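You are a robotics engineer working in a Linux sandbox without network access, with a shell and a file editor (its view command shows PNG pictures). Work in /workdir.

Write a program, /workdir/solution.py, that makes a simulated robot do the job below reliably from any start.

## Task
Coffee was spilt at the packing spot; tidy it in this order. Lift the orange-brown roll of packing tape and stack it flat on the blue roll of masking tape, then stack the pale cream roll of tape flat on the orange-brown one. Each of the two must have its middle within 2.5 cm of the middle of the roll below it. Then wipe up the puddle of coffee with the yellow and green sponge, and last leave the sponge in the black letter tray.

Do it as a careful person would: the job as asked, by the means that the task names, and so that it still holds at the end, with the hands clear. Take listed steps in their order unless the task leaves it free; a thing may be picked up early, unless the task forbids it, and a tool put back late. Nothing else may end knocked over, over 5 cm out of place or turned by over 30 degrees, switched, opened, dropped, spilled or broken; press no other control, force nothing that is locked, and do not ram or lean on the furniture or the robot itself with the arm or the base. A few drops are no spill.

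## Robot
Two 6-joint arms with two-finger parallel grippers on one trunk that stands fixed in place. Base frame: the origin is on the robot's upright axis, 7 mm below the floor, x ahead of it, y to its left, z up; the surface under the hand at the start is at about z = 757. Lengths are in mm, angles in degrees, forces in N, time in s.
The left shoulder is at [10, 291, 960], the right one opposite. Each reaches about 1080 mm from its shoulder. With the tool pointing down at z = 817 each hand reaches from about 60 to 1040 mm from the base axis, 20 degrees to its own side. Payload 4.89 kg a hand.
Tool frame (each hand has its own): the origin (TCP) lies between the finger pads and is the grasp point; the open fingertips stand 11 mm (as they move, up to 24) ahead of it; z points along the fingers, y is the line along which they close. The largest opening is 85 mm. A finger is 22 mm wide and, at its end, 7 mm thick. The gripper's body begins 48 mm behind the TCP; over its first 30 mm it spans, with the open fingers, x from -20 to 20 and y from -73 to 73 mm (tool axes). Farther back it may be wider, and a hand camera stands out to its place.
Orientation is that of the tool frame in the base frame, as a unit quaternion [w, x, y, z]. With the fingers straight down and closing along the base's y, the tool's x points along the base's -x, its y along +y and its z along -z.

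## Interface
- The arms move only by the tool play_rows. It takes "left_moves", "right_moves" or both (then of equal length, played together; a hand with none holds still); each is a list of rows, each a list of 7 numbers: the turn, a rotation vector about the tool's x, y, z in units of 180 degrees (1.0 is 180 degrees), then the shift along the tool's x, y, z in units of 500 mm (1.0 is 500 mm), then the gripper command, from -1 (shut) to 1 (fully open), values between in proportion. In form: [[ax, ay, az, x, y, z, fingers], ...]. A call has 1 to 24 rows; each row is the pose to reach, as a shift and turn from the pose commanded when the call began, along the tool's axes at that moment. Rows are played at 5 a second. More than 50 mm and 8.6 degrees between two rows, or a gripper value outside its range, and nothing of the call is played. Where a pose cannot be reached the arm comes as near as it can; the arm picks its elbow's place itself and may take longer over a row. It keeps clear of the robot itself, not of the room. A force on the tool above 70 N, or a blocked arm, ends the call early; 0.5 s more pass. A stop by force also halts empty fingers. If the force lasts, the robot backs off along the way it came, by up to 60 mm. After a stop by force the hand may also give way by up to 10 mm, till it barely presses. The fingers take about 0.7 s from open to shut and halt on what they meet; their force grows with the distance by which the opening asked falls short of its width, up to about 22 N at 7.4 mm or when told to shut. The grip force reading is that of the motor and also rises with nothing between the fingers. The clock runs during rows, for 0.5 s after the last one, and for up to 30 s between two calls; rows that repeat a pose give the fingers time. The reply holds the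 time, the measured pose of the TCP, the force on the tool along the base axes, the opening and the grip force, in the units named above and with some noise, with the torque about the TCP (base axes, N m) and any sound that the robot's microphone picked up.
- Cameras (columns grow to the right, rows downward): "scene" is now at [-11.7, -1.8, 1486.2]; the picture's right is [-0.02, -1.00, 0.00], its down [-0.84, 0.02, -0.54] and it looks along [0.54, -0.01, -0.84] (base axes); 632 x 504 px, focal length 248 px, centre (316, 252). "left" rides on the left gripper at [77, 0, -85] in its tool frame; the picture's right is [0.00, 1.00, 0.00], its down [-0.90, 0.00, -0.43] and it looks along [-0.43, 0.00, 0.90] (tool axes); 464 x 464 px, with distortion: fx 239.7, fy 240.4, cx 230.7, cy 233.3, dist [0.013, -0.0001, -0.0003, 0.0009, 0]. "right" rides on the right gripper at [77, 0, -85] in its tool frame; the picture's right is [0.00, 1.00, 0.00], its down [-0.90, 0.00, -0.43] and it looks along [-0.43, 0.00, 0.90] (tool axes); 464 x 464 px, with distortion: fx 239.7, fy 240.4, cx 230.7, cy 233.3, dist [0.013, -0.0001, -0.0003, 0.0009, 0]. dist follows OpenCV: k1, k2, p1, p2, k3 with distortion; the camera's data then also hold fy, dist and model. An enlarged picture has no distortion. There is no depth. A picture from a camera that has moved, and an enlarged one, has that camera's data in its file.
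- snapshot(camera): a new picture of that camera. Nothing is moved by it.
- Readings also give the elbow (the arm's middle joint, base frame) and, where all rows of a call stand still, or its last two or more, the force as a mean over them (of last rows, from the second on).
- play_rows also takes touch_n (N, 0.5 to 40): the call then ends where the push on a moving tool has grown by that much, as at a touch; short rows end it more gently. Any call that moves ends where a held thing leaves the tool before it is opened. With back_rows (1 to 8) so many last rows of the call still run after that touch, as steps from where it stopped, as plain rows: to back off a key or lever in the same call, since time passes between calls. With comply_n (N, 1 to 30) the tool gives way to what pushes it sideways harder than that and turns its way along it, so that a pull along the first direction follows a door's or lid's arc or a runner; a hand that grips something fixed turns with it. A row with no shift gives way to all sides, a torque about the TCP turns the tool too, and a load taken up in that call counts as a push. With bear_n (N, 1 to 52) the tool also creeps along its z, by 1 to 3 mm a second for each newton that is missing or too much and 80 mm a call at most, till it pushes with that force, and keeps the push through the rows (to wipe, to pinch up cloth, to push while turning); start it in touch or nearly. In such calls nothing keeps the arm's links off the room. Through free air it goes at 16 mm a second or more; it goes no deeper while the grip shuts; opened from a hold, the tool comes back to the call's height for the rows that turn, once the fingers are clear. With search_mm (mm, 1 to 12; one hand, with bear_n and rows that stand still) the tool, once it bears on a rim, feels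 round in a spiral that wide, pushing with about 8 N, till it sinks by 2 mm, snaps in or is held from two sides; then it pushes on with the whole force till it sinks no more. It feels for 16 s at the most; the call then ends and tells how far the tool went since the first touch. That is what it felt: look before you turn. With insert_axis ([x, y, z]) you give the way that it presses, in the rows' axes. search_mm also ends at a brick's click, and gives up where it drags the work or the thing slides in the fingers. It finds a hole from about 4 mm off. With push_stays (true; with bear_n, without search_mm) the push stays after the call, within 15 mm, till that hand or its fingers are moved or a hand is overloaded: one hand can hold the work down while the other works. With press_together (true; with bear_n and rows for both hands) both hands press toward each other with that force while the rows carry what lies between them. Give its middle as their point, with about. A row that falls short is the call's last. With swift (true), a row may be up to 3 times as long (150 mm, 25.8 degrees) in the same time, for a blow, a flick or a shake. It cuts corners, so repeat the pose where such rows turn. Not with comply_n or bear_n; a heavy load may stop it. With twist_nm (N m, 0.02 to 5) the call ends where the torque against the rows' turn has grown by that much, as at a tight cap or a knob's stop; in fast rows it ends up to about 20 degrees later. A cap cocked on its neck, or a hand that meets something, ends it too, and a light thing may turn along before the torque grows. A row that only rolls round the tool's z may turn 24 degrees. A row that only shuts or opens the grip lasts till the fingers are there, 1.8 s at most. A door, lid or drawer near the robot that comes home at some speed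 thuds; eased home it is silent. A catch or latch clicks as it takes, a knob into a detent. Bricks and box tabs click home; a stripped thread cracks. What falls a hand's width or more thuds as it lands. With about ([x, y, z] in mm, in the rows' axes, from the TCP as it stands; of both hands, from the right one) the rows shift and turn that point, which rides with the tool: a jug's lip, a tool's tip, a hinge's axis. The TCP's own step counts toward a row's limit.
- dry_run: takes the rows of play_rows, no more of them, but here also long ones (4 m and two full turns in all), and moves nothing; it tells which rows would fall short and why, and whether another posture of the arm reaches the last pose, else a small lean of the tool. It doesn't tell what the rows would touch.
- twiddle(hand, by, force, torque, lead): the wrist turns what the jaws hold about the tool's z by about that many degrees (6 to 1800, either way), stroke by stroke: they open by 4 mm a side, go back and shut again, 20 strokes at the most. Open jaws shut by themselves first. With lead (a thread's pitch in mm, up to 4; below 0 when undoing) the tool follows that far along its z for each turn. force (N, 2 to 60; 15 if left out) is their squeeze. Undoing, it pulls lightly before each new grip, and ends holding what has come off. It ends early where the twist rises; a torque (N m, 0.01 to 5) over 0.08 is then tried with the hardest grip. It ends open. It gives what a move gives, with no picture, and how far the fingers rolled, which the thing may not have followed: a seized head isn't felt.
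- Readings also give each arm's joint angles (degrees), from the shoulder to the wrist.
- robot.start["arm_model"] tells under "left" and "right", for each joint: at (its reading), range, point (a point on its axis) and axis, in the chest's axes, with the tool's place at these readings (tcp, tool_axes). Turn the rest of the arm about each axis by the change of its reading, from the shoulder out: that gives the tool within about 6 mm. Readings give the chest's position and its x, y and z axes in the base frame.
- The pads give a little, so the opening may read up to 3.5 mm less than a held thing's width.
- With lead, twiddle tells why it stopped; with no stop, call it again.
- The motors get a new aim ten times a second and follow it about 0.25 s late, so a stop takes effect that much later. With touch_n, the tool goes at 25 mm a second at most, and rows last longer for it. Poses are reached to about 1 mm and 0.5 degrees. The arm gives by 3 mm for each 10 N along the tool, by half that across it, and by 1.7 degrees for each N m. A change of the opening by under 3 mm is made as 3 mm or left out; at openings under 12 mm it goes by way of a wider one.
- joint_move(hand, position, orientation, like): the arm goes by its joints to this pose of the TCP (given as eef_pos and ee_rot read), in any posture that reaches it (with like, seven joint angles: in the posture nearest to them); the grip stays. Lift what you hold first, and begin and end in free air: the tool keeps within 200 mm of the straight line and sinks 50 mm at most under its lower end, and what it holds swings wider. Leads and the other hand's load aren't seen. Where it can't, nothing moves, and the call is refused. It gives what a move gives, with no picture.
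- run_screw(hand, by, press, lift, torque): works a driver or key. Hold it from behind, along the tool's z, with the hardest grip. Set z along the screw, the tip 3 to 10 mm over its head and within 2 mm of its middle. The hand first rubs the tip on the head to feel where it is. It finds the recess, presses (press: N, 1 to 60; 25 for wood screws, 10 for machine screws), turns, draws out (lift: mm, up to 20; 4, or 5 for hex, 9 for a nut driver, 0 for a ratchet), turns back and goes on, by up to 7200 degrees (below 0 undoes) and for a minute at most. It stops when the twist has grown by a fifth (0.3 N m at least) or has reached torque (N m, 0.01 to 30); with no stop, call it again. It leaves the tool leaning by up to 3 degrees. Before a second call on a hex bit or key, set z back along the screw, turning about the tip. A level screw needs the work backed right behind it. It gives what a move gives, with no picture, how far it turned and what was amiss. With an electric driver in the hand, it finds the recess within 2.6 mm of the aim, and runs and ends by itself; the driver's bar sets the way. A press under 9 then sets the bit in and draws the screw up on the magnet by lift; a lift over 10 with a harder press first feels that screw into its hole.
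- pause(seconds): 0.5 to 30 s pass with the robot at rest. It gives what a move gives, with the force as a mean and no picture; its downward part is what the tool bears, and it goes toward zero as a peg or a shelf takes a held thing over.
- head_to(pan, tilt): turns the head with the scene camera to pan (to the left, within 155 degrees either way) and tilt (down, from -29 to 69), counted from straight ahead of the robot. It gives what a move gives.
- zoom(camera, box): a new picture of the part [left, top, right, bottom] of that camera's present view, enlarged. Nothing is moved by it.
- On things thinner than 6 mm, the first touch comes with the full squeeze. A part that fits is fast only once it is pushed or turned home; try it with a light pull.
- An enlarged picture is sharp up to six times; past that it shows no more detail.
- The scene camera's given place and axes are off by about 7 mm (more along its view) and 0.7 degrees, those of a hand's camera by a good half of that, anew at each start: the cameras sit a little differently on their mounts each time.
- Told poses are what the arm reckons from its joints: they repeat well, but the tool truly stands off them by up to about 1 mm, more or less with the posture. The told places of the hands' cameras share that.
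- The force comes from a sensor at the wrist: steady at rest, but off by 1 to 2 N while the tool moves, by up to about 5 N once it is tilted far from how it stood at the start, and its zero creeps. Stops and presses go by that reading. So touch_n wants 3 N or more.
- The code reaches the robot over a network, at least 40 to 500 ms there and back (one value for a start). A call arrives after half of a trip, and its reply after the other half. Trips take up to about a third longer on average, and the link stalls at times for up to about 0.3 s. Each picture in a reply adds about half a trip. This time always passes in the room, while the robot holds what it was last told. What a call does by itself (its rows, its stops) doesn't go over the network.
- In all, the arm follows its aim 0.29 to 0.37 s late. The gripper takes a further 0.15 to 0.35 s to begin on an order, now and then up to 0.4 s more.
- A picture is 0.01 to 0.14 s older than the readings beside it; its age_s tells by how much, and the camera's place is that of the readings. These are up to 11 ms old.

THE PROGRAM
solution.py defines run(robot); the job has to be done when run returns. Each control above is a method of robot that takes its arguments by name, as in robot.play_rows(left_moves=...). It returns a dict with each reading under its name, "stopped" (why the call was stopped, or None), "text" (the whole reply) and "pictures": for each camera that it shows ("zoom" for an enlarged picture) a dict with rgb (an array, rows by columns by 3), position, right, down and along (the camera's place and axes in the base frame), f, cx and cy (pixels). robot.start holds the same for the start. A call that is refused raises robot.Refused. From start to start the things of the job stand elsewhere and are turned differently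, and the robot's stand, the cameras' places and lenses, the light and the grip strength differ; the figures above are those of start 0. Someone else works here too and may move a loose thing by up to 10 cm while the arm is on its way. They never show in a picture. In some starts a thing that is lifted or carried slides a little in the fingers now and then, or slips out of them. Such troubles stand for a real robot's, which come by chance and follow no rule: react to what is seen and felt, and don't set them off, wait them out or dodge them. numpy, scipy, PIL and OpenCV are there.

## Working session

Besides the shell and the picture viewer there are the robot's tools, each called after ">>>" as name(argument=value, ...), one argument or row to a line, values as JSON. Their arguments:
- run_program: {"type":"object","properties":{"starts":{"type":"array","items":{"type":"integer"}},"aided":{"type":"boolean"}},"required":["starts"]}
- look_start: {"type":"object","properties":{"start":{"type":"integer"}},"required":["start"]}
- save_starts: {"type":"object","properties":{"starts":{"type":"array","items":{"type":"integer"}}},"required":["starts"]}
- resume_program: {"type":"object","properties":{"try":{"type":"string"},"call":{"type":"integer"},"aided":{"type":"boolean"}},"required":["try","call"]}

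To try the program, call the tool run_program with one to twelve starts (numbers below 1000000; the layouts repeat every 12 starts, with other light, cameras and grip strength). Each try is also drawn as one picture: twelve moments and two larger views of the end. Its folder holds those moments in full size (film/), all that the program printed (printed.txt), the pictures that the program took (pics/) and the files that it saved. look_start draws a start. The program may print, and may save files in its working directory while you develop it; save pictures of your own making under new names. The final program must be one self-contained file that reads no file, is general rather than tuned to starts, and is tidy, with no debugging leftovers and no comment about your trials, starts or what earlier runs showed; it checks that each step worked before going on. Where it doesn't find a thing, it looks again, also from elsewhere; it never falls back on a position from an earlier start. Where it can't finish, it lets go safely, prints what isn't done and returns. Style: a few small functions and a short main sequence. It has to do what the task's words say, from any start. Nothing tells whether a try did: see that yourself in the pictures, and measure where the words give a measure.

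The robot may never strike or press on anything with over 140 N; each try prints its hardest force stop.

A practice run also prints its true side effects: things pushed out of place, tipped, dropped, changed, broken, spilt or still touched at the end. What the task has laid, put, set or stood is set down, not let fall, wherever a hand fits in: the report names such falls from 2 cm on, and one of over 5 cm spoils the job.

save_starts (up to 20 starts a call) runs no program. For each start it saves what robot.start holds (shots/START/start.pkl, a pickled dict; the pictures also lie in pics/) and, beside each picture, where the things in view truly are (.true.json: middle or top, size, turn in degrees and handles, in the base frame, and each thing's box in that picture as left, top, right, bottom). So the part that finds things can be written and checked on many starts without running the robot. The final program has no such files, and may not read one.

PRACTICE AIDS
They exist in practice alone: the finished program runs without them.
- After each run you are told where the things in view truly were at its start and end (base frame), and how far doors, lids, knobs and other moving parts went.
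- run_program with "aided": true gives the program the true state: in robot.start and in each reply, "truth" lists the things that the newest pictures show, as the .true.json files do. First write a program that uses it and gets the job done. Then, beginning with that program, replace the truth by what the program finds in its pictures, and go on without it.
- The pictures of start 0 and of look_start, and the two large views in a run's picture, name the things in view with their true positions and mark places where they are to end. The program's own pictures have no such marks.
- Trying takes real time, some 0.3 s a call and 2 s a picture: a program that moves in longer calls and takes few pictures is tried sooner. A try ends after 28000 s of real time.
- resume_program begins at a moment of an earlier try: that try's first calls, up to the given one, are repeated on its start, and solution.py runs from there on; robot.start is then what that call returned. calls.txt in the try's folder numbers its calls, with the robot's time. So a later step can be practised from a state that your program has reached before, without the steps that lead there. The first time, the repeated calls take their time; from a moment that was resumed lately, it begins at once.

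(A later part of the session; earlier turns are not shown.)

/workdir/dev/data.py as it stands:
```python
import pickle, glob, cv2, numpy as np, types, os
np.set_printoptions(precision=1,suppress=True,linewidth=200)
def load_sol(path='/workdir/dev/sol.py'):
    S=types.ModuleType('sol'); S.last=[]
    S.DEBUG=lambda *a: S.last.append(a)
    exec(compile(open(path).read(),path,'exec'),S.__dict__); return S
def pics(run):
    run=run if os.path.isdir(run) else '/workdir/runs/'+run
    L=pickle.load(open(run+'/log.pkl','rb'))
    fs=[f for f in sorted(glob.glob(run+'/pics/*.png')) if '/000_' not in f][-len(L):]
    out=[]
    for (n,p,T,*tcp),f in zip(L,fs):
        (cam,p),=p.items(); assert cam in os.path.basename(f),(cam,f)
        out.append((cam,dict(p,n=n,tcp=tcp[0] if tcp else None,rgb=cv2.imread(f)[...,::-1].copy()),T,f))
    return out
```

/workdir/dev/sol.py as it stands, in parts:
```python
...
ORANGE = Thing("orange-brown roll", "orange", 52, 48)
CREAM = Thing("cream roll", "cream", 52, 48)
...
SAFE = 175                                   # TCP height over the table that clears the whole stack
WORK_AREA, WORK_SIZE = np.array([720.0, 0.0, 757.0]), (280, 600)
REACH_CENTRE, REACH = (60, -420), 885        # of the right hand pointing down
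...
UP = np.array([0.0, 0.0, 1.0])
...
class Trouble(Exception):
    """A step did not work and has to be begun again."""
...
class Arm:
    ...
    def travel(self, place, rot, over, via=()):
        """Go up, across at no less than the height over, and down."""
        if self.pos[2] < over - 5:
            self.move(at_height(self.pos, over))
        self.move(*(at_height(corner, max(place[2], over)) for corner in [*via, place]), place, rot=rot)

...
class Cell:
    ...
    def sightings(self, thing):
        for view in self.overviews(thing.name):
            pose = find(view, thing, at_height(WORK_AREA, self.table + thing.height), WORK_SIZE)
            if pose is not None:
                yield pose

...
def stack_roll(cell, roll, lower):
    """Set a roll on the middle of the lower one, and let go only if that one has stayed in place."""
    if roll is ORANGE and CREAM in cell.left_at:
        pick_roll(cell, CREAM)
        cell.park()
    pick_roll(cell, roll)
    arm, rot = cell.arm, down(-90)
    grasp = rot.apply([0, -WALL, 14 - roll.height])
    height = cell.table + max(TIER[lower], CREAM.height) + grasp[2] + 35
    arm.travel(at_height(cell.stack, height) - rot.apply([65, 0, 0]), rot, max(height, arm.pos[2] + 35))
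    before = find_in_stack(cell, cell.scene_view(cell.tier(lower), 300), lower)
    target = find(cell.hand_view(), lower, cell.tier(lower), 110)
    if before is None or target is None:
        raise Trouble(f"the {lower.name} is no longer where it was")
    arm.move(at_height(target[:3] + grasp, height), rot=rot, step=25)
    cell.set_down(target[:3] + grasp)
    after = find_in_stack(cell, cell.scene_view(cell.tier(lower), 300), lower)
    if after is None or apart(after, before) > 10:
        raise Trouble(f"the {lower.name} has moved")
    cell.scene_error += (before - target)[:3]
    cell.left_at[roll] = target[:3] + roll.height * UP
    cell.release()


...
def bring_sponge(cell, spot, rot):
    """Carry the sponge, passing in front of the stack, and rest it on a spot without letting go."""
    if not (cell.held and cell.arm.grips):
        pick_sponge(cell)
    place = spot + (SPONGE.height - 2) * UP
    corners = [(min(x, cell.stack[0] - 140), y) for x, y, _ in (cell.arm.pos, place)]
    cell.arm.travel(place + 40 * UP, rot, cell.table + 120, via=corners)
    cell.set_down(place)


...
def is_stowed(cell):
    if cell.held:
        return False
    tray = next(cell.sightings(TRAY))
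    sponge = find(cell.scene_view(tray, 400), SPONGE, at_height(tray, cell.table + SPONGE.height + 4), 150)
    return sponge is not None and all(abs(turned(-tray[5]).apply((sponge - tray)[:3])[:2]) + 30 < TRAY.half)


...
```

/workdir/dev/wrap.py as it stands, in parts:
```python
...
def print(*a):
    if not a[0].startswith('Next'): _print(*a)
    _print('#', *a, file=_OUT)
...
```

>>> run_program(
  starts=[38,40,124,126,104,121,106,117,101,131,123,103],
  aided=true,
)

```text
start 38: the program ran to its end; ended at 211 s after 96 calls; force stops 0; side effects: none; picture: runs/013_start38/film.png
truly, at the start (base frame, mm): roll of packing tape middle [542.0, -242.0, 781.0], turned -30.0 degrees; masking tape middle [774.0, -109.0, 770.0], turned -136.0 degrees; roll of packing tape middle [518.0, -53.0, 781.0], turned -106.0 degrees; sponge middle [463.0, -380.0, 773.0]; docket tray middle [533.0, 266.0, 790.0], turned 3.0 degrees; docket middle [592.0, -452.0, 757.0], turned -83.0 degrees; rubber stamp middle [802.0, -442.0, 795.0], turned -87.0 degrees; docket middle [599.0, -612.0, 757.0], turned -90.0 degrees; 10 by 8 by 4 cm soft parcel middle [791.0, 215.0, 775.0], turned -52.0 degrees; ink pad middle [837.0, -570.0, 765.0], turned -87.0 degrees; 9 by 9 by 4 cm bundled parcel middle [843.0, 135.0, 783.0], turned -10.0 degrees; 13 by 6 by 4 cm bundled parcel middle [710.0, 364.0, 779.0], turned -59.0 degrees; 10 by 6 by 3 cm soft parcel middle [871.0, 37.0, 771.0], turned -21.0 degrees; 9 by 7 by 4 cm soft parcel middle [869.0, 282.0, 790.0], turned -20.0 degrees; marker pen middle [576.0, -763.0, 766.0], turned -12.0 degrees
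truly, at the end (base frame, mm): roll of packing tape middle [774.0, -108.0, 806.0], turned -59.0 degrees; masking tape middle [774.0, -109.0, 770.0], turned -136.0 degrees; roll of packing tape middle [773.0, -107.0, 854.0], turned -136.0 degrees; sponge middle [526.0, 277.0, 777.0]; docket tray middle [533.0, 266.0, 790.0], turned 3.0 degrees; docket middle [599.0, -612.0, 757.0], turned -90.0 degrees; docket middle [592.0, -452.0, 757.0], turned -83.0 degrees; marker pen middle [576.0, -763.0, 766.0], turned -12.0 degrees; marker pen middle [589.0, -822.0, 766.0], turned 9.0 degrees; 10 by 3 by 7 cm boxed parcel middle [743.0, 494.0, 790.0], turned -157.0 degrees
truly, parts that move: top drawer slides from 0 (shut) to 315 (open) mm: 0 at the start, 0 to 0 on the way, 0 at the end; second drawer slides from 0 (shut) to 315 (open) mm: 0 at the start, 0 to 0 on the way, 0 at the end
fault none []
All done.
cpu 5

start 40: the program ran to its end; ended at 211 s after 95 calls; force stops 0; side effects: none; picture: runs/013_start40/film.png
truly, at the start (base frame, mm): roll of packing tape middle [651.0, -182.0, 766.0], turned 104.0 degrees; masking tape middle [849.0, -136.0, 754.0], turned 108.0 degrees; roll of packing tape middle [668.0, -6.0, 766.0], turned -97.0 degrees; sponge middle [617.0, -324.0, 758.0]; docket tray middle [629.0, 248.0, 774.0], turned 2.0 degrees; docket middle [684.0, -471.0, 742.0], turned -84.0 degrees; docket middle [690.0, -630.0, 742.0], turned -91.0 degrees
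truly, at the end (base frame, mm): roll of packing tape middle [847.0, -135.0, 791.0], turned 75.0 degrees; masking tape middle [849.0, -136.0, 754.0], turned 108.0 degrees; roll of packing tape middle [846.0, -133.0, 839.0], turned -129.0 degrees; sponge middle [615.0, 252.0, 762.0]; docket tray middle [629.0, 248.0, 775.0], turned 2.0 degrees; docket middle [684.0, -471.0, 742.0], turned -84.0 degrees; docket middle [690.0, -630.0, 742.0], turned -91.0 degrees; marker pen middle [666.0, -782.0, 751.0], turned -13.0 degrees
truly, parts that move: top drawer slides from 0 (shut) to 315 (open) mm: 0 at the start, 0 to 0 on the way, 0 at the end
fault none []
All done.
cpu 5

start 124: the program ran to its end; ended at 248 s after 113 calls; force stops 0; side effects: none; picture: runs/013_start124/film.png
truly, at the start (base frame, mm): roll of packing tape middle [651.0, -182.0, 776.0], turned 104.0 degrees; masking tape middle [849.0, -136.0, 765.0], turned 108.0 degrees; roll of packing tape middle [668.0, -6.0, 776.0], turned -97.0 degrees; sponge middle [617.0, -324.0, 768.0]; docket tray middle [629.0, 248.0, 785.0], turned 2.0 degrees; docket middle [684.0, -471.0, 752.0], turned -84.0 degrees; docket middle [690.0, -630.0, 752.0], turned -91.0 degrees; 13 by 6 by 4 cm bundled parcel middle [806.0, 344.0, 774.0], turned -60.0 degrees; 10 by 8 by 4 cm soft parcel middle [886.0, 195.0, 770.0], turned -52.0 degrees
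truly, at the end (base frame, mm): roll of packing tape middle [851.0, -137.0, 801.0], turned 75.0 degrees; masking tape middle [849.0, -136.0, 765.0], turned 108.0 degrees; roll of packing tape middle [851.0, -137.0, 849.0], turned 111.0 degrees; sponge middle [614.0, 256.0, 772.0]; docket tray middle [629.0, 248.0, 785.0], turned 2.0 degrees; docket middle [684.0, -471.0, 752.0], turned -84.0 degrees; docket middle [690.0, -630.0, 752.0], turned -91.0 degrees; marker pen middle [666.0, -782.0, 761.0], turned -13.0 degrees
truly, parts that move: top drawer slides from 0 (shut) to 315 (open) mm: 0 at the start, 0 to 0 on the way, 0 at the end
fault drop ['cream roll', 1, 0.4, True]
Setback: (injected drop)
All done.
cpu 6

start 126: the program ran to its end; ended at 435 s after 224 calls; force stops 0; side effects: tape roll tipped; tape roll was dropped, not set down; sponge was laid on the spill, not wiped over it; roll of packing tape was let fall 7 cm into its place; picture: runs/013_start126/film.png
truly, at the start (base frame, mm): roll of packing tape middle [665.0, -115.0, 781.0], turned 9.0 degrees; masking tape middle [854.0, -73.0, 769.0], turned -144.0 degrees; roll of packing tape middle [589.0, 18.0, 781.0], turned 167.0 degrees; sponge middle [580.0, -301.0, 773.0]; docket tray middle [613.0, 304.0, 789.0], turned 5.0 degrees; docket middle [698.0, -411.0, 757.0], turned -81.0 degrees; docket middle [712.0, -571.0, 757.0], turned -88.0 degrees; rubber stamp middle [908.0, -394.0, 795.0], turned -85.0 degrees
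truly, at the end (base frame, mm): roll of packing tape middle [892.0, -20.0, 799.0], turned -42.0 degrees; masking tape middle [854.0, -73.0, 769.0], turned -144.0 degrees; roll of packing tape middle [781.0, -129.0, 809.0], turned 131.0 degrees; sponge middle [580.0, -301.0, 773.0]; docket tray middle [613.0, 304.0, 789.0], turned 5.0 degrees; 13 by 8 by 2 cm boxed parcel middle [1018.0, -47.0, 766.0], turned -101.0 degrees; 10 by 6 by 3 cm soft parcel middle [959.0, 88.0, 771.0], turned -19.0 degrees; 9 by 9 by 4 cm bundled parcel middle [927.0, 185.0, 782.0], turned -8.0 degrees; 13 by 11 by 2 cm boxed parcel middle [1100.0, 115.0, 766.0], turned -177.0 degrees; rubber stamp middle [908.0, -394.0, 795.0], turned -85.0 degrees; 10 by 8 by 4 cm soft parcel middle [872.0, 263.0, 775.0], turned -50.0 degrees; 15 by 10 by 3 cm soft parcel middle [971.0, 260.0, 772.0], turned -75.0 degrees; docket middle [698.0, -411.0, 757.0], turned -81.0 degrees; 9 by 7 by 4 cm soft parcel middle [948.0, 332.0, 790.0], turned -18.0 degrees
truly, parts that move: top drawer slides from 0 (shut) to 315 (open) mm: 0 at the start, 0 to 0 on the way, 0 at the end
fault drop ['cream roll', 1, 0.8, True]
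Setback: (injected drop)
Setback: row 1 steps farther than a row can; nothing moved
Setback: row 1 steps farther than a row can; nothing moved
Setback: row 1 steps farther than a row can; nothing moved
Setback: row 1 steps farther than a row can; nothing moved
Setback: row 1 steps farther than a row can; nothing moved
Setback: row 1 steps farther than a row can; nothing moved
Setback: row 1 steps farther than a row can; nothing moved
Setback: row 1 steps farther than a row can; nothing moved
Setback: row 1 steps farther than a row can; nothing moved
Setback: row 1 steps farther than a row can; nothing moved
Setback: row 1 steps farther than a row can; nothing moved
Setback: row 1 steps farther than a row can; nothing moved
Setback: row 1 steps farther than a row can; nothing moved
Setback: row 1 steps farther than a row can; nothing moved
Not done: stack the orange-brown roll on the blue one; stack the cream roll on the orange-brown one; wipe up the coffee; leave the sponge in the tray
cpu 10

start 104: the program ran to its end; ended at 235 s after 115 calls; force stops 0; side effects: none; picture: runs/013_start104/film.png
truly, at the start (base frame, mm): roll of packing tape middle [592.0, -237.0, 773.0], turned -94.0 degrees; masking tape middle [766.0, -217.0, 761.0], turned 67.0 degrees; roll of packing tape middle [505.0, -44.0, 773.0], turned -2.0 degrees; sponge middle [633.0, -401.0, 765.0]; docket tray middle [590.0, 226.0, 781.0], turned 173.0 degrees; docket middle [580.0, -528.0, 749.0], turned -91.0 degrees; 10 by 8 by 4 cm soft parcel middle [861.0, 109.0, 767.0], turned -59.0 degrees; 13 by 6 by 4 cm bundled parcel middle [799.0, 266.0, 771.0], turned -66.0 degrees; 9 by 9 by 4 cm bundled parcel middle [903.0, 23.0, 774.0], turned -18.0 degrees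; docket middle [567.0, -687.0, 749.0], turned -98.0 degrees; rubber stamp middle [789.0, -545.0, 787.0], turned -95.0 degrees; 10 by 6 by 3 cm soft parcel middle [918.0, -78.0, 763.0], turned -29.0 degrees; 9 by 7 by 4 cm soft parcel middle [947.0, 165.0, 782.0], turned -27.0 degrees; 15 by 10 by 3 cm soft parcel middle [958.0, 90.0, 764.0], turned -85.0 degrees; 11 by 7 by 5 cm bundled parcel middle [867.0, 327.0, 777.0], turned -148.0 degrees
truly, at the end (base frame, mm): roll of packing tape middle [765.0, -216.0, 798.0], turned -122.0 degrees; masking tape middle [766.0, -217.0, 761.0], turned 67.0 degrees; roll of packing tape middle [764.0, -215.0, 846.0], turned -46.0 degrees; sponge middle [598.0, 229.0, 769.0]; docket tray middle [590.0, 226.0, 781.0], turned 173.0 degrees; docket middle [580.0, -528.0, 749.0], turned -91.0 degrees; docket middle [567.0, -687.0, 749.0], turned -98.0 degrees; marker pen middle [526.0, -835.0, 758.0], turned -20.0 degrees; rubber stamp middle [789.0, -545.0, 787.0], turned -95.0 degrees
truly, parts that move: top drawer slides from 0 (shut) to 315 (open) mm: 0 at the start, 0 to 0 on the way, 0 at the end
fault drop ['sponge', 2, 0.5, True]
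Setback: (injected drop)
All done.
cpu 7

start 121: the program ran to its end; ended at 240 s after 116 calls; force stops 0; side effects: none; picture: runs/013_start121/film.png
truly, at the start (base frame, mm): roll of packing tape middle [599.0, -113.0, 782.0], turned 166.0 degrees; masking tape middle [821.0, -80.0, 771.0], turned 179.0 degrees; roll of packing tape middle [643.0, 48.0, 782.0], turned 8.0 degrees; sponge middle [755.0, -393.0, 774.0]; docket tray middle [625.0, 332.0, 791.0], turned 1.0 degrees; docket middle [667.0, -387.0, 758.0], turned -85.0 degrees; 10 by 8 by 4 cm soft parcel middle [881.0, 275.0, 776.0], turned -53.0 degrees; 13 by 6 by 4 cm bundled parcel middle [803.0, 425.0, 780.0], turned -61.0 degrees; 9 by 9 by 4 cm bundled parcel middle [931.0, 194.0, 784.0], turned -12.0 degrees; docket middle [670.0, -547.0, 758.0], turned -92.0 degrees; 10 by 6 by 3 cm soft parcel middle [957.0, 95.0, 772.0], turned -23.0 degrees; rubber stamp middle [877.0, -382.0, 796.0], turned -89.0 degrees; 9 by 7 by 4 cm soft parcel middle [961.0, 339.0, 791.0], turned -21.0 degrees; 15 by 10 by 3 cm soft parcel middle [980.0, 267.0, 773.0], turned -79.0 degrees
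truly, at the end (base frame, mm): roll of packing tape middle [819.0, -80.0, 807.0], turned 136.0 degrees; masking tape middle [821.0, -80.0, 771.0], turned 179.0 degrees; roll of packing tape middle [817.0, -81.0, 855.0], turned -22.0 degrees; sponge middle [587.0, 290.0, 778.0]; docket tray middle [624.0, 327.0, 791.0], turned 2.0 degrees; docket middle [670.0, -547.0, 758.0], turned -92.0 degrees; marker pen middle [644.0, -698.0, 767.0], turned -14.0 degrees; docket middle [667.0, -387.0, 758.0], turned -85.0 degrees; marker pen middle [655.0, -758.0, 767.0], turned 7.0 degrees
truly, parts that move: top drawer slides from 0 (shut) to 315 (open) mm: 0 at the start, 0 to 0 on the way, 0 at the end; stapler arm turns from 0 (shut) to 9 (open) degrees: -0 at the start, -0 to -0 on the way, -0 at the end; second drawer slides from 0 (shut) to 315 (open) mm: 0 at the start, 0 to 0 on the way, 0 at the end
fault drop ['sponge', 2, 0.75, True]
Setback: (injected drop)
All done.
cpu 7

start 106: the program ran to its end; ended at 213 s after 106 calls; force stops 0; side effects: none; picture: runs/013_start106/film.png
truly, at the start (base frame, mm): roll of packing tape middle [581.0, -135.0, 768.0], turned 173.0 degrees; masking tape middle [871.0, -84.0, 756.0], turned -165.0 degrees; roll of packing tape middle [562.0, 19.0, 768.0], turned 97.0 degrees; sponge middle [807.0, -355.0, 760.0]; docket tray middle [579.0, 367.0, 776.0], turned -172.0 degrees; docket middle [695.0, -407.0, 744.0], turned -81.0 degrees; docket middle [708.0, -567.0, 744.0], turned -88.0 degrees; rubber stamp middle [904.0, -390.0, 782.0], turned -85.0 degrees; ink pad middle [944.0, -518.0, 752.0], turned -85.0 degrees; 10 by 8 by 4 cm soft parcel middle [871.0, 266.0, 762.0], turned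 -50.0 degrees; marker pen middle [690.0, -719.0, 753.0], turned -10.0 degrees; 9 by 9 by 4 cm bundled parcel middle [926.0, 188.0, 769.0], turned -8.0 degrees; 13 by 6 by 4 cm bundled parcel middle [785.0, 412.0, 766.0], turned -57.0 degrees; 10 by 6 by 3 cm soft parcel middle [957.0, 91.0, 758.0], turned -20.0 degrees
truly, at the end (base frame, mm): roll of packing tape middle [871.0, -82.0, 793.0], turned 144.0 degrees; masking tape middle [871.0, -84.0, 756.0], turned -165.0 degrees; roll of packing tape middle [871.0, -82.0, 841.0], turned 67.0 degrees; sponge middle [571.0, 281.0, 764.0]; docket tray middle [579.0, 365.0, 776.0], turned -172.0 degrees; docket middle [708.0, -567.0, 744.0], turned -88.0 degrees; docket middle [695.0, -407.0, 744.0], turned -81.0 degrees; marker pen middle [690.0, -719.0, 753.0], turned -10.0 degrees
truly, parts that move: top drawer slides from 0 (shut) to 315 (open) mm: 0 at the start, 0 to 0 on the way, 0 at the end; second drawer slides from 0 (shut) to 315 (open) mm: 0 at the start, 0 to 0 on the way, 0 at the end
fault reach [760]
Setback: the cream roll is no longer where it was
All done.
cpu 6

start 117: the program ran to its end; ended at 226 s after 116 calls; force stops 0; side effects: none; picture: runs/013_start117/film.png
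truly, at the start (base frame, mm): roll of packing tape middle [556.0, -69.0, 765.0], turned 146.0 degrees; masking tape middle [754.0, 76.0, 753.0], turned -175.0 degrees; roll of packing tape middle [552.0, 73.0, 765.0], turned -86.0 degrees; sponge middle [671.0, -223.0, 757.0]; docket tray middle [588.0, 354.0, 773.0], turned 5.0 degrees; docket middle [671.0, -361.0, 741.0], turned -81.0 degrees; rubber stamp middle [881.0, -344.0, 779.0], turned -85.0 degrees; docket middle [684.0, -521.0, 741.0], turned -88.0 degrees; 13 by 6 by 4 cm bundled parcel middle [761.0, 458.0, 763.0], turned -57.0 degrees; 10 by 8 by 4 cm soft parcel middle [847.0, 312.0, 759.0], turned -50.0 degrees
truly, at the end (base frame, mm): roll of packing tape middle [754.0, 78.0, 790.0], turned 120.0 degrees; masking tape middle [754.0, 76.0, 753.0], turned -174.0 degrees; roll of packing tape middle [753.0, 79.0, 838.0], turned -144.0 degrees; sponge middle [570.0, 303.0, 761.0]; docket tray middle [588.0, 354.0, 773.0], turned 5.0 degrees; docket middle [684.0, -521.0, 741.0], turned -88.0 degrees; marker pen middle [666.0, -673.0, 750.0], turned -10.0 degrees; docket middle [671.0, -361.0, 741.0], turned -81.0 degrees; marker pen middle [681.0, -732.0, 750.0], turned 11.0 degrees
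truly, parts that move: top drawer slides from 0 (shut) to 315 (open) mm: 0 at the start, 0 to 0 on the way, 0 at the end
fault shift ['orange-brown roll', (20, 20)]
All done.
cpu 6

start 101: the program ran to its end; ended at 545 s after 282 calls; force stops 0; side effects: tape roll tipped; sponge was laid on the spill, not wiped over it; picture: runs/013_start101/film.png
truly, at the start (base frame, mm): roll of packing tape middle [666.0, -139.0, 767.0], turned 171.0 degrees; masking tape middle [799.0, -73.0, 756.0], turned -79.0 degrees; roll of packing tape middle [543.0, -4.0, 767.0], turned 179.0 degrees; sponge middle [727.0, -280.0, 760.0]; docket tray middle [592.0, 294.0, 776.0], turned 7.0 degrees; docket middle [704.0, -418.0, 744.0], turned -79.0 degrees; 10 by 8 by 4 cm soft parcel middle [853.0, 262.0, 761.0], turned -48.0 degrees; 13 by 6 by 4 cm bundled parcel middle [761.0, 404.0, 765.0], turned -55.0 degrees; 9 by 9 by 4 cm bundled parcel middle [910.0, 187.0, 769.0], turned -6.0 degrees; rubber stamp middle [912.0, -392.0, 781.0], turned -83.0 degrees; docket middle [723.0, -576.0, 744.0], turned -86.0 degrees; 9 by 7 by 4 cm soft parcel middle [926.0, 334.0, 777.0], turned -16.0 degrees; 11 by 7 by 5 cm bundled parcel middle [815.0, 478.0, 772.0], turned -136.0 degrees; 10 by 6 by 3 cm soft parcel middle [946.0, 91.0, 757.0], turned -17.0 degrees; 15 by 10 by 3 cm soft parcel middle [951.0, 264.0, 758.0], turned -73.0 degrees
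truly, at the end (base frame, mm): roll of packing tape middle [796.0, -71.0, 792.0], turned 105.0 degrees; masking tape middle [797.0, -71.0, 756.0], turned -80.0 degrees; roll of packing tape middle [738.0, -190.0, 796.0], turned -166.0 degrees; sponge middle [727.0, -280.0, 760.0]; docket tray middle [592.0, 294.0, 776.0], turned 7.0 degrees; docket middle [704.0, -418.0, 744.0], turned -79.0 degrees; rubber stamp middle [912.0, -392.0, 781.0], turned -83.0 degrees; 13 by 8 by 2 cm boxed parcel middle [1010.0, -42.0, 753.0], turned -99.0 degrees; docket middle [723.0, -576.0, 744.0], turned -86.0 degrees; ink pad middle [957.0, -518.0, 751.0], turned -83.0 degrees
fault drop ['cream roll', 1, 1.0, True]
Setback: (injected drop)
Setback: the cream roll is not to be seen
Setback: the cream roll is not to be seen
Setback: the cream roll is not to be seen
Setback: the cream roll is not to be seen
Setback: the cream roll is not to be seen
Setback: the cream roll is not to be seen
Setback: the cream roll is not to be seen
Setback: the cream roll is not to be seen
Setback: the cream roll is not to be seen
Setback: the cream roll is not to be seen
Setback: the cream roll is not to be seen
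Setback: the cream roll is not to be seen
Setback: the cream roll is not to be seen
Not done: stack the cream roll on the orange-brown one; wipe up the coffee; leave the sponge in the tray
cpu 15

start 131: the program ran to its end; ended at 216 s after 114 calls; force stops 0; side effects: none; picture: runs/013_start131/film.png
truly, at the start (base frame, mm): roll of packing tape middle [551.0, -156.0, 765.0], turned 93.0 degrees; masking tape middle [716.0, -79.0, 754.0], turned -93.0 degrees; roll of packing tape middle [484.0, -10.0, 765.0], turned 69.0 degrees; sponge middle [602.0, -300.0, 758.0]; docket tray middle [527.0, 273.0, 774.0], turned 4.0 degrees; 10 by 8 by 4 cm soft parcel middle [786.0, 228.0, 759.0], turned -50.0 degrees; docket middle [603.0, -444.0, 741.0], turned -82.0 degrees; rubber stamp middle [813.0, -429.0, 779.0], turned -86.0 degrees; 9 by 9 by 4 cm bundled parcel middle [840.0, 149.0, 767.0], turned -9.0 degrees; 13 by 6 by 4 cm bundled parcel middle [701.0, 374.0, 763.0], turned -58.0 degrees; 9 by 7 by 4 cm soft parcel middle [863.0, 296.0, 775.0], turned -19.0 degrees; 15 by 10 by 3 cm soft parcel middle [885.0, 224.0, 756.0], turned -76.0 degrees; 10 by 6 by 3 cm soft parcel middle [870.0, 52.0, 755.0], turned -20.0 degrees; ink pad middle [851.0, -557.0, 749.0], turned -86.0 degrees; docket middle [614.0, -603.0, 741.0], turned -89.0 degrees; 11 by 7 by 3 cm soft parcel middle [805.0, 408.0, 754.0], turned -129.0 degrees
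truly, at the end (base frame, mm): roll of packing tape middle [715.0, -77.0, 790.0], turned 64.0 degrees; masking tape middle [716.0, -79.0, 754.0], turned -93.0 degrees; roll of packing tape middle [713.0, -76.0, 838.0], turned 12.0 degrees; sponge middle [519.0, 261.0, 762.0]; docket tray middle [527.0, 273.0, 774.0], turned 4.0 degrees; docket middle [614.0, -603.0, 741.0], turned -89.0 degrees; docket middle [603.0, -444.0, 741.0], turned -82.0 degrees; marker pen middle [595.0, -755.0, 750.0], turned -11.0 degrees; marker pen middle [609.0, -814.0, 750.0], turned 10.0 degrees; 10 by 3 by 7 cm boxed parcel middle [732.0, 505.0, 774.0], turned -156.0 degrees
truly, parts that move: top drawer slides from 0 (shut) to 315 (open) mm: 0 at the start, 0 to 0 on the way, 0 at the end
fault drop ['sponge', 1, 0.9, True]
Setback: (injected drop)
All done.
cpu 6

start 123: the program ran to its end; ended at 228 s after 111 calls; force stops 0; side effects: none; picture: runs/013_start123/film.png
truly, at the start (base frame, mm): roll of packing tape middle [495.0, -90.0, 767.0], turned 47.0 degrees; masking tape middle [703.0, 77.0, 755.0], turned -176.0 degrees; roll of packing tape middle [519.0, 55.0, 767.0], turned 175.0 degrees; sponge middle [538.0, -258.0, 759.0]; docket tray middle [541.0, 402.0, 775.0], turned -176.0 degrees; 13 by 6 by 4 cm bundled parcel middle [744.0, 414.0, 765.0], turned -61.0 degrees; 10 by 8 by 4 cm soft parcel middle [820.0, 263.0, 761.0], turned -54.0 degrees; docket middle [597.0, -396.0, 743.0], turned -85.0 degrees; rubber stamp middle [807.0, -394.0, 781.0], turned -89.0 degrees; 11 by 7 by 5 cm bundled parcel middle [806.0, 481.0, 771.0], turned -142.0 degrees; 9 by 7 by 4 cm soft parcel middle [901.0, 327.0, 776.0], turned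 -22.0 degrees; 11 by 7 by 3 cm soft parcel middle [850.0, 442.0, 756.0], turned -132.0 degrees; 9 by 9 by 4 cm bundled parcel middle [869.0, 181.0, 768.0], turned -12.0 degrees; 10 by 3 by 7 cm boxed parcel middle [783.0, 543.0, 775.0], turned -159.0 degrees; 15 by 10 by 3 cm soft parcel middle [919.0, 254.0, 758.0], turned -79.0 degrees; docket middle [599.0, -556.0, 743.0], turned -92.0 degrees
truly, at the end (base frame, mm): roll of packing tape middle [703.0, 77.0, 792.0], turned 5.0 degrees; masking tape middle [703.0, 77.0, 755.0], turned -176.0 degrees; roll of packing tape middle [702.0, 77.0, 840.0], turned 115.0 degrees; sponge middle [520.0, 332.0, 763.0]; docket tray middle [541.0, 402.0, 775.0], turned -176.0 degrees; docket middle [599.0, -556.0, 743.0], turned -92.0 degrees; marker pen middle [571.0, -707.0, 752.0], turned -14.0 degrees; docket middle [597.0, -396.0, 743.0], turned -85.0 degrees; marker pen middle [581.0, -767.0, 752.0], turned 7.0 degrees; stapler arm middle [634.0, -846.0, 784.0], turned to -0.0 degrees (shut 0.0, open 9.0)
truly, parts that move: stapler arm turns from 0 (shut) to 9 (open) degrees: -0 at the start, -0 to -0 on the way, -0 at the end; top drawer slides from 0 (shut) to 315 (open) mm: 0 at the start, 0 to 0 on the way, 0 at the end
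fault drop ['orange-brown roll', 1, 1.0, True]
Setback: (injected drop)
All done.
cpu 6

start 103: the program ran to its end; ended at 184 s after 99 calls; force stops 0; side effects: sponge was dropped, not set down; picture: runs/013_start103/film.png
truly, at the start (base frame, mm): roll of packing tape middle [516.0, -99.0, 783.0], turned -13.0 degrees; masking tape middle [767.0, 17.0, 772.0], turned -55.0 degrees; roll of packing tape middle [591.0, 75.0, 783.0], turned 162.0 degrees; sponge middle [656.0, -189.0, 775.0]; docket tray middle [559.0, 350.0, 792.0], turned 5.0 degrees; docket middle [648.0, -365.0, 759.0], turned -81.0 degrees; 13 by 6 by 4 cm bundled parcel middle [731.0, 455.0, 781.0], turned -57.0 degrees; 10 by 8 by 4 cm soft parcel middle [818.0, 310.0, 777.0], turned -49.0 degrees; 9 by 9 by 4 cm bundled parcel middle [874.0, 232.0, 785.0], turned -8.0 degrees; 11 by 7 by 5 cm bundled parcel middle [788.0, 526.0, 788.0], turned -138.0 degrees
truly, at the end (base frame, mm): roll of packing tape middle [765.0, 18.0, 808.0], turned -45.0 degrees; masking tape middle [767.0, 17.0, 772.0], turned -55.0 degrees; roll of packing tape middle [765.0, 18.0, 856.0], turned 133.0 degrees; sponge middle [555.0, 290.0, 779.0]; docket tray middle [559.0, 350.0, 792.0], turned 5.0 degrees; docket middle [663.0, -525.0, 759.0], turned -88.0 degrees; marker pen middle [646.0, -677.0, 768.0], turned -10.0 degrees; docket middle [648.0, -365.0, 759.0], turned -81.0 degrees; marker pen middle [661.0, -735.0, 768.0], turned 11.0 degrees; 13 by 6 by 4 cm bundled parcel middle [731.0, 455.0, 781.0], turned -57.0 degrees; 10 by 3 by 7 cm boxed parcel middle [759.0, 586.0, 792.0], turned -155.0 degrees
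truly, parts that move: top drawer slides from 0 (shut) to 315 (open) mm: 0 at the start, 0 to 0 on the way, 0 at the end
fault drop ['sponge', 2, 0.95, False]
Setback: the sponge has slipped out
All done.
cpu 5
```

```bash
cd /workdir; grep -n "injected" -A40 runs/013_start126/trace.txt | cut -c1-260 | head -60; tail -5 runs/013_start126/calls.txt | cut -c1-300
```

```text
77:# Setback: (injected drop)
78-53 play_rows {'right_moves': 2} 118.6 [794.7, -113.3, 898.8] w 28.0 g 0.1 F [-0.3, 0.4, 0.4] []
79-54 play_rows {'right_moves': 4} 120.4 [794.6, -113.1, 954.5] w 28.0 g 0.2 F [-0.1, 0.1, 0.0] []
80-55 play_rows {'right_moves': 19} 125.3 [448.3, -539.2, 1051.8] w 28.0 g 0.1 F [-0.6, 0.8, 0.1] []
81-56 zoom scene pic 19 [('roll', 892, -20, 799, 22), ('mask', 854, -73, 769, 0), ('roll', 781, -129, 809, 90), ('spon', 580, -301, 773, None)]
82-   find blue outl [853.  -72.1 781.7   0.    0.    1.4] q=0.42/0.1 f=1169 r=130 err [-1.   0.9  0.2]
83-   find orange outl [873.1 -26.7 829.7   0.    0.    6. ] q=0.33/0.1 f=1169 r=30 err [-18.9  -6.7   6.7]
84-# Next: stack the orange-brown roll on the blue one
85-57 play_rows {'right_moves': 20} 130.9 [852.6, -143.1, 929.0] w 28.0 g 0.0 F [0.0, 0.2, 0.1] []
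86-58 snapshot right pic 20 [('roll', 892, -20, 799, 22), ('mask', 854, -73, 769, 0), ('roll', 781, -129, 809, 90), ('spon', 580, -301, 773, None)]
87-   find orange ring [899.9 -12.  809.9 -24.5   8.   26.8] q=0.65/0.45 f=240 r=140 err [  7.9   8.  -13.1]
88-59 play_rows {'right_moves': 6} 133.5 [895.9, -86.6, 931.2] w 28.0 g 0.1 F [-0.2, 0.2, 0.2] []
89-60 snapshot right pic 21 [('roll', 892, -20, 799, 22), ('mask', 854, -73, 769, 0), ('roll', 781, -129, 809, 90), ('spon', 580, -301, 773, None)]
90-   find orange ring [896.4 -12.1 820.9 -17.   12.5   6.5] q=1.15/0.45 f=240 r=140 err [ 4.4  7.9 -2.1]
91-61 play_rows {'right_moves': 9} 136.1 [893.8, -84.8, 931.5] w 46.0 g 0.0 F [0.6, 0.1, 0.2] []
92-62 snapshot right pic 22 [('roll', 892, -20, 799, 22), ('mask', 854, -73, 769, 0), ('roll', 781, -129, 809, 90), ('spon', 580, -301, 773, None)]
93-   find orange ring [896.5 -11.6 821.4 -17.6  12.5   5. ] q=1.15/0.3 f=240 r=20 err [ 4.5  8.4 -1.6]
94-63 play_rows {'right_moves': 23, 'touch_n': 6} 138.8 [887.3, -78.7, 918.9] w 46.0 g 0.0 F [-0.3, 0.9, 0.3] []
95-# Setback: row 1 steps farther than a row can; nothing moved
96-64 play_rows {'right_moves': 2} 141.2 [887.2, -78.7, 918.9] w 74.0 g 0.0 F [-0.4, 0.9, 0.5] []
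97-65 play_rows {'right_moves': 4} 142.5 [885.9, -78.8, 927.7] w 74.0 g 0.0 F [-0.2, 1.2, 0.5] []
98-66 play_rows {'right_moves': 22} 148.1 [449.6, -539.4, 1050.0] w 74.0 g 0.0 F [0.1, 0.9, 0.1] []
99-67 zoom scene pic 23 [('roll', 892, -20, 799, 22), ('mask', 854, -73, 769, 0), ('roll', 781, -129, 809, 90), ('spon', 580, -301, 773, None)]
100-   find blue outl [853.5 -71.9 781.7   0.    0.   -0.8] q=0.42/0.1 f=1180 r=130 err [-0.5  1.1  0.2]
101-   find orange outl [872.6 -27.1 829.7   0.    0.   -2.8] q=0.35/0.1 f=1180 r=30 err [-19.4  -7.1   6.7]
102-# Next: stack the orange-brown roll on the blue one
103-68 play_rows {'right_moves': 20} 153.8 [852.1, -142.9, 928.0] w 74.0 g 0.0 F [-0.2, 0.4, 0.1] []
104-69 snapshot right pic 24 [('roll', 892, -20, 799, 22), ('mask', 854, -73, 769, 0), ('roll', 781, -129, 809, 90), ('spon', 580, -301, 773, None)]
105-   find orange ring [900.  -12.2 809.4 -23.8   8.    8.7] q=0.64/0.45 f=240 r=140 err [  8.    7.8 -13.6]
106-70 play_rows {'right_moves': 6} 156.3 [895.1, -87.8, 931.2] w 74.0 g 0.0 F [-0.5, 0.5, 0.1] []
107-71 snapshot right pic 25 [('roll', 892, -20, 799, 22), ('mask', 854, -73, 769, 0), ('roll', 781, -129, 809, 90), ('spon', 580, -301, 773, None)]
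108-   find orange ring [896.6 -11.9 820.8 -16.9  12.4   2.5] q=1.15/0.45 f=240 r=140 err [ 4.6  8.1 -2.2]
109-72 play_rows {'right_moves': 11} 158.9 [893.5, -86.2, 931.1] w 46.0 g 0.0 F [0.0, 0.0, -0.3] []
110-73 snapshot right pic 26 [('roll', 892, -20, 799, 22), ('mask', 854, -73, 769, 0), ('roll', 781, -129, 809, 90), ('spon', 580, -301, 773, None)]
111-   find orange ring [896.6 -12.  821.3 -17.5  12.7   4.6] q=1.15/0.3 f=240 r=20 err [ 4.6  8.  -1.7]
112-74 play_rows {'right_moves': 23, 'touch_n': 6} 161.4 [886.9, -78.7, 919.0] w 46.0 g 0.0 F [-0.4, 0.0, -0.1] []
113-# Setback: row 1 steps farther than a row can; nothing moved
114-75 play_rows {'right_moves': 2} 163.8 [887.0, -78.8, 919.0] w 74.0 g 0.0 F [-0.1, 0.1, 0.0] []
115-76 play_rows {'right_moves': 4} 165.0 [885.5, -78.8, 927.3] w 74.0 g 0.0 F [-0.5, 0.7, 0.3] []
116-77 play_rows {'right_moves': 22} 170.6 [448.6, -538.6, 1049.5] w 74.0 g 0.0 F [-0.6, 0.6, -0.1] []
117-78 zoom scene pic 27 [('roll', 892, -20, 799, 22), ('mask', 854, -73, 769, 0), ('roll', 781, -129, 809, 90), ('spon', 580, -301, 773, None)]
206 427.8 s play_rows
207 430.2 s play_rows
208 431.4 s play_rows
209 433.2 s play_rows
210 434.5 s play_rows
```

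View /workdir/runs/013_start126/film.png

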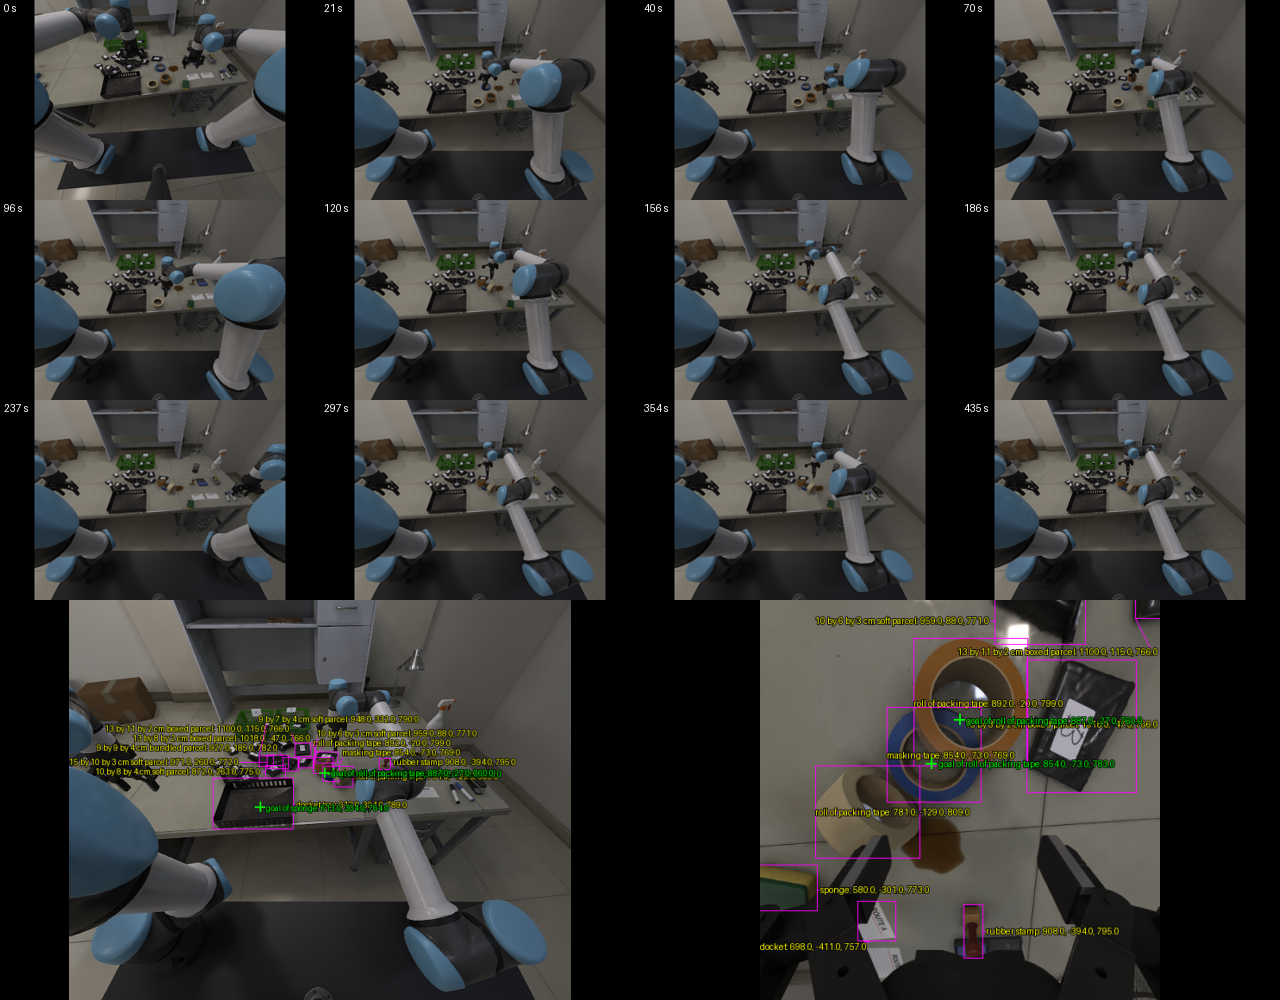

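```bash
cd /workdir; cat > dev/t17.py <<'EOF'
import json,glob,numpy as np
np.set_printoptions(precision=0,suppress=True,linewidth=200)
L={}
for n in list(range(40))+list(range(100,140)):
    for cam in('scene','right','left'):
        for t in json.load(open(f'shots/{n}/pics/000_{cam}.true.json'))['things']:
            L.setdefault(n%12,{}).setdefault(t['name'],{})[tuple(np.round(np.array(t['centre'][:2])/8))]=(np.array(t['centre'][:2]),t.get('yaw'))
R=lambda a:np.array([[np.cos(a),-np.sin(a)],[np.sin(a),np.cos(a)]])
F=[];P=[]
for k in range(12):
    d=sorted(L[k]['docket'].values(),key=lambda v:-v[0][1])[0][0]; p=list(L[k]['10 by 8 by 4 cm soft parcel'].values())[0][0]
    a=np.arctan2(*(p-d)[::-1])-np.radians(72); F.append((d,a))
    g=lambda n:[R(-a)@(v[0]-d)+[640,-430] for v in L[k][n].values()]
    rolls=sorted(g('roll of packing tape'),key=lambda v:v[1])
    P.append([rolls[0],rolls[-1],g('masking tape')[0],g('sponge')[0],g('docket tray')[0]])
    print(k,'stand',R(-a)@(-d)+[640,-430],round(np.degrees(a),1),'O C B S T',*P[-1],list(L[k]['docket tray'].values())[0][1])
P=np.array(P)
for j,n in enumerate('orange cream blue sponge tray'.split()):
    W=np.array([R(a)@(p-[640,-430])+d for d,a in F for p in P[:,j]]); r=np.linalg.norm(W-[60,-420],axis=1)
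    print(n,'min',W.min(0),'max',W.max(0),'reach pct 50/90/97/100',np.percentile(r,[50,90,97,100]))
EOF
python dev/t17.py
```

```text
0 stand [-18. -24.] -4.2 O C B S T [ 532. -135.] [557.  10.] [ 775. -101.] [ 522. -357.] [598. 289.] -3.0
1 stand [-26. -42.] 0.1 O C B S T [ 572. -156.] [617.   5.] [ 794. -122.] [ 728. -436.] [599. 289.] 1.0
2 stand [59. 36.] 1.4 O C B S T [ 595. -219.] [576. -29.] [830. -92.] [ 513. -355.] [598. 289.] 3.0
3 stand [ 38. -41.] -0.7 O C B S T [ 534. -125.] [557.  20.] [740.  44.] [ 579. -293.] [574. 367.] -176.0
4 stand [-35.  54.] 1.1 O C B S T [ 613. -140.] [633.  35.] [812. -98.] [ 576. -282.] [599. 290.] 2.0
5 stand [-20.  55.] 5.6 O C B S T [ 630. -149.] [520.  -2.] [768. -96.] [ 676. -295.] [599. 290.] 7.0
6 stand [-32.  23.] 3.5 O C B S T [ 625. -133.] [557.   5.] [ 816. -102.] [ 529. -313.] [599. 289.] 5.0
7 stand [ 18. -22.] 3.9 O C B S T [ 526. -156.] [613.  14.] [784. -57.] [ 660. -255.] [599. 289.] 5.0
8 stand [10. 37.] -5.8 O C B S T [ 623. -139.] [516.  44.] [ 794. -102.] [ 680. -298.] [574. 321.] 173.0
9 stand [ -9. -30.] 3.3 O C B S T [ 542. -132.] [547.  10.] [748.   1.] [ 648. -292.] [599. 289.] 5.0
10 stand [-30.  17.] 3.3 O C B S T [ 542. -152.] [532.   3.] [ 835. -118.] [ 755. -385.] [569. 349.] -172.0
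11 stand [59. 43.] 2.8 O C B S T [ 602. -140.] [542.   9.] [770. -71.] [ 646. -286.] [599. 290.] 4.0
orange min [ 472. -313.] max [670. -63.] reach pct 50/90/97/100 [593. 664. 676. 679.]
cream min [ 457. -123.] max [668. 105.] reach pct 50/90/97/100 [668. 735. 755. 779.]
blue min [ 680. -237.] max [873. 118.] reach pct 50/90/97/100 [823. 864. 878. 883.]
sponge min [ 461. -543.] max [ 814. -185.] reach pct 50/90/97/100 [585. 684. 732. 756.]
tray min [495. 191.] max [638. 431.] reach pct 50/90/97/100 [899. 941. 965. 990.]
```

```bash
cd /workdir; python - <<'EOF'
s=open('dev/sol.py').read()
def rep(a,b):
    global s
    assert s.count(a)==1,a
    s=s.replace(a,b)
rep("np.array([720.0, 0.0, 757.0]), (280, 600)","np.array([700.0, 0.0, 757.0]), (300, 600)")
rep("self.table + thing.height), WORK_SIZE)","self.table + thing.height), WORK_SIZE, least=0.2)")
rep("""    if roll is ORANGE and CREAM in cell.left_at:
""","""    if cell.held:
        raise Trouble("the stack needs another look, with the hand empty and clear")
    if roll is ORANGE and CREAM in cell.left_at:
""")
rep("cell.arm.travel(place + 40 * UP, rot, cell.table + 120","cell.arm.travel(place + 70 * UP, rot, cell.table + 120")
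open('dev/sol.py','w').write(s)
EOF
python dev/t8.py; python dev/t12.py; cp dev/sol.py solution.py
```

```text
foot blue 240 q min/med 0.25 0.5 mean [-0.8 -0.2] max [5.  3.5] [('008_start31', 32, 0.25), ('008_start31', 100, 0.25), ('008_start31', 73, 0.25)]
foot orange 184 q min/med 0.43 0.48 mean [0.4 0.2] max [7.4 3.6] [('007_start21', 32, 0.43), ('008_start33', 32, 0.43), ('/007_start7', 24, 0.43)]
sponge above 25 q min/med 1.0 1.0 mean [-0.2 -0.2] max [0.9 1.4] [('007_start11', 29, 1.0), ('007_start12', 28, 1.0), ('007_start14', 28, 1.0)]
sponge last 25 q min/med 1.0 1.0 mean [-0.2  0.8] max [2.4 2.3] [('008_start32', 26, 1.0), ('008_start22', 26, 1.0), ('007_start15', 36, 1.0)]
sponge scene 32 132 q min/med 0.55 0.77 mean [ 0.4 -0.4] max [6.3 8.8] [('008_start25', 1, 0.55), ('008_start25', 9, 0.55), ('008_start25', 11, 0.55)]
sponge scene 36 23 q min/med 0.64 0.85 mean [0.6 3.6] max [14.1 17.5] [('007_start20', 36, 0.64), ('/007_start8', 36, 0.66), ('007_start16', 42, 0.74)]
tray 155 q min/med 0.38 0.73 mean [-1.6  3. ] max [17.2 30.1] [('008_start32', 1, 0.38), ('008_start32', 15, 0.39), ('/007_start8', 1, 0.4)]
over blue 48 q min/med 0.86 0.92 mean [6.1 2.1] max [35.9 20. ] [('007_start16', 1, 0.86), ('13_start106', 1, 0.86), ('/007_start8', 1, 0.88), ('13_start121', 1, 0.89), ('008_start26', 1, 0.89)]
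over cream 48 q min/med 0.86 0.95 mean [4.7 1.7] max [23.4 18.6] [('007_start16', 1, 0.86), ('008_start25', 1, 0.9), ('13_start121', 1, 0.91), ('010_start37', 1, 0.91), ('008_start26', 1, 0.92)]
over orange 48 q min/med 0.74 0.89 mean [4.8 1.2] max [24.8 18.5] [('/007_start8', 1, 0.74), ('13_start131', 1, 0.76), ('008_start26', 1, 0.77), ('008_start29', 1, 0.77), ('13_start104', 1, 0.79)]
stack cream 77 q min/med 0.54 1.08 mean [2.9 1.6] max [63.2 17.8] [('13_start124', 19, 0.54), ('13_start124', 20, 0.54), ('007_start16', 33, 0.86), ('013_start38', 23, 0.91), ('013_start38', 22, 0.91)]
```

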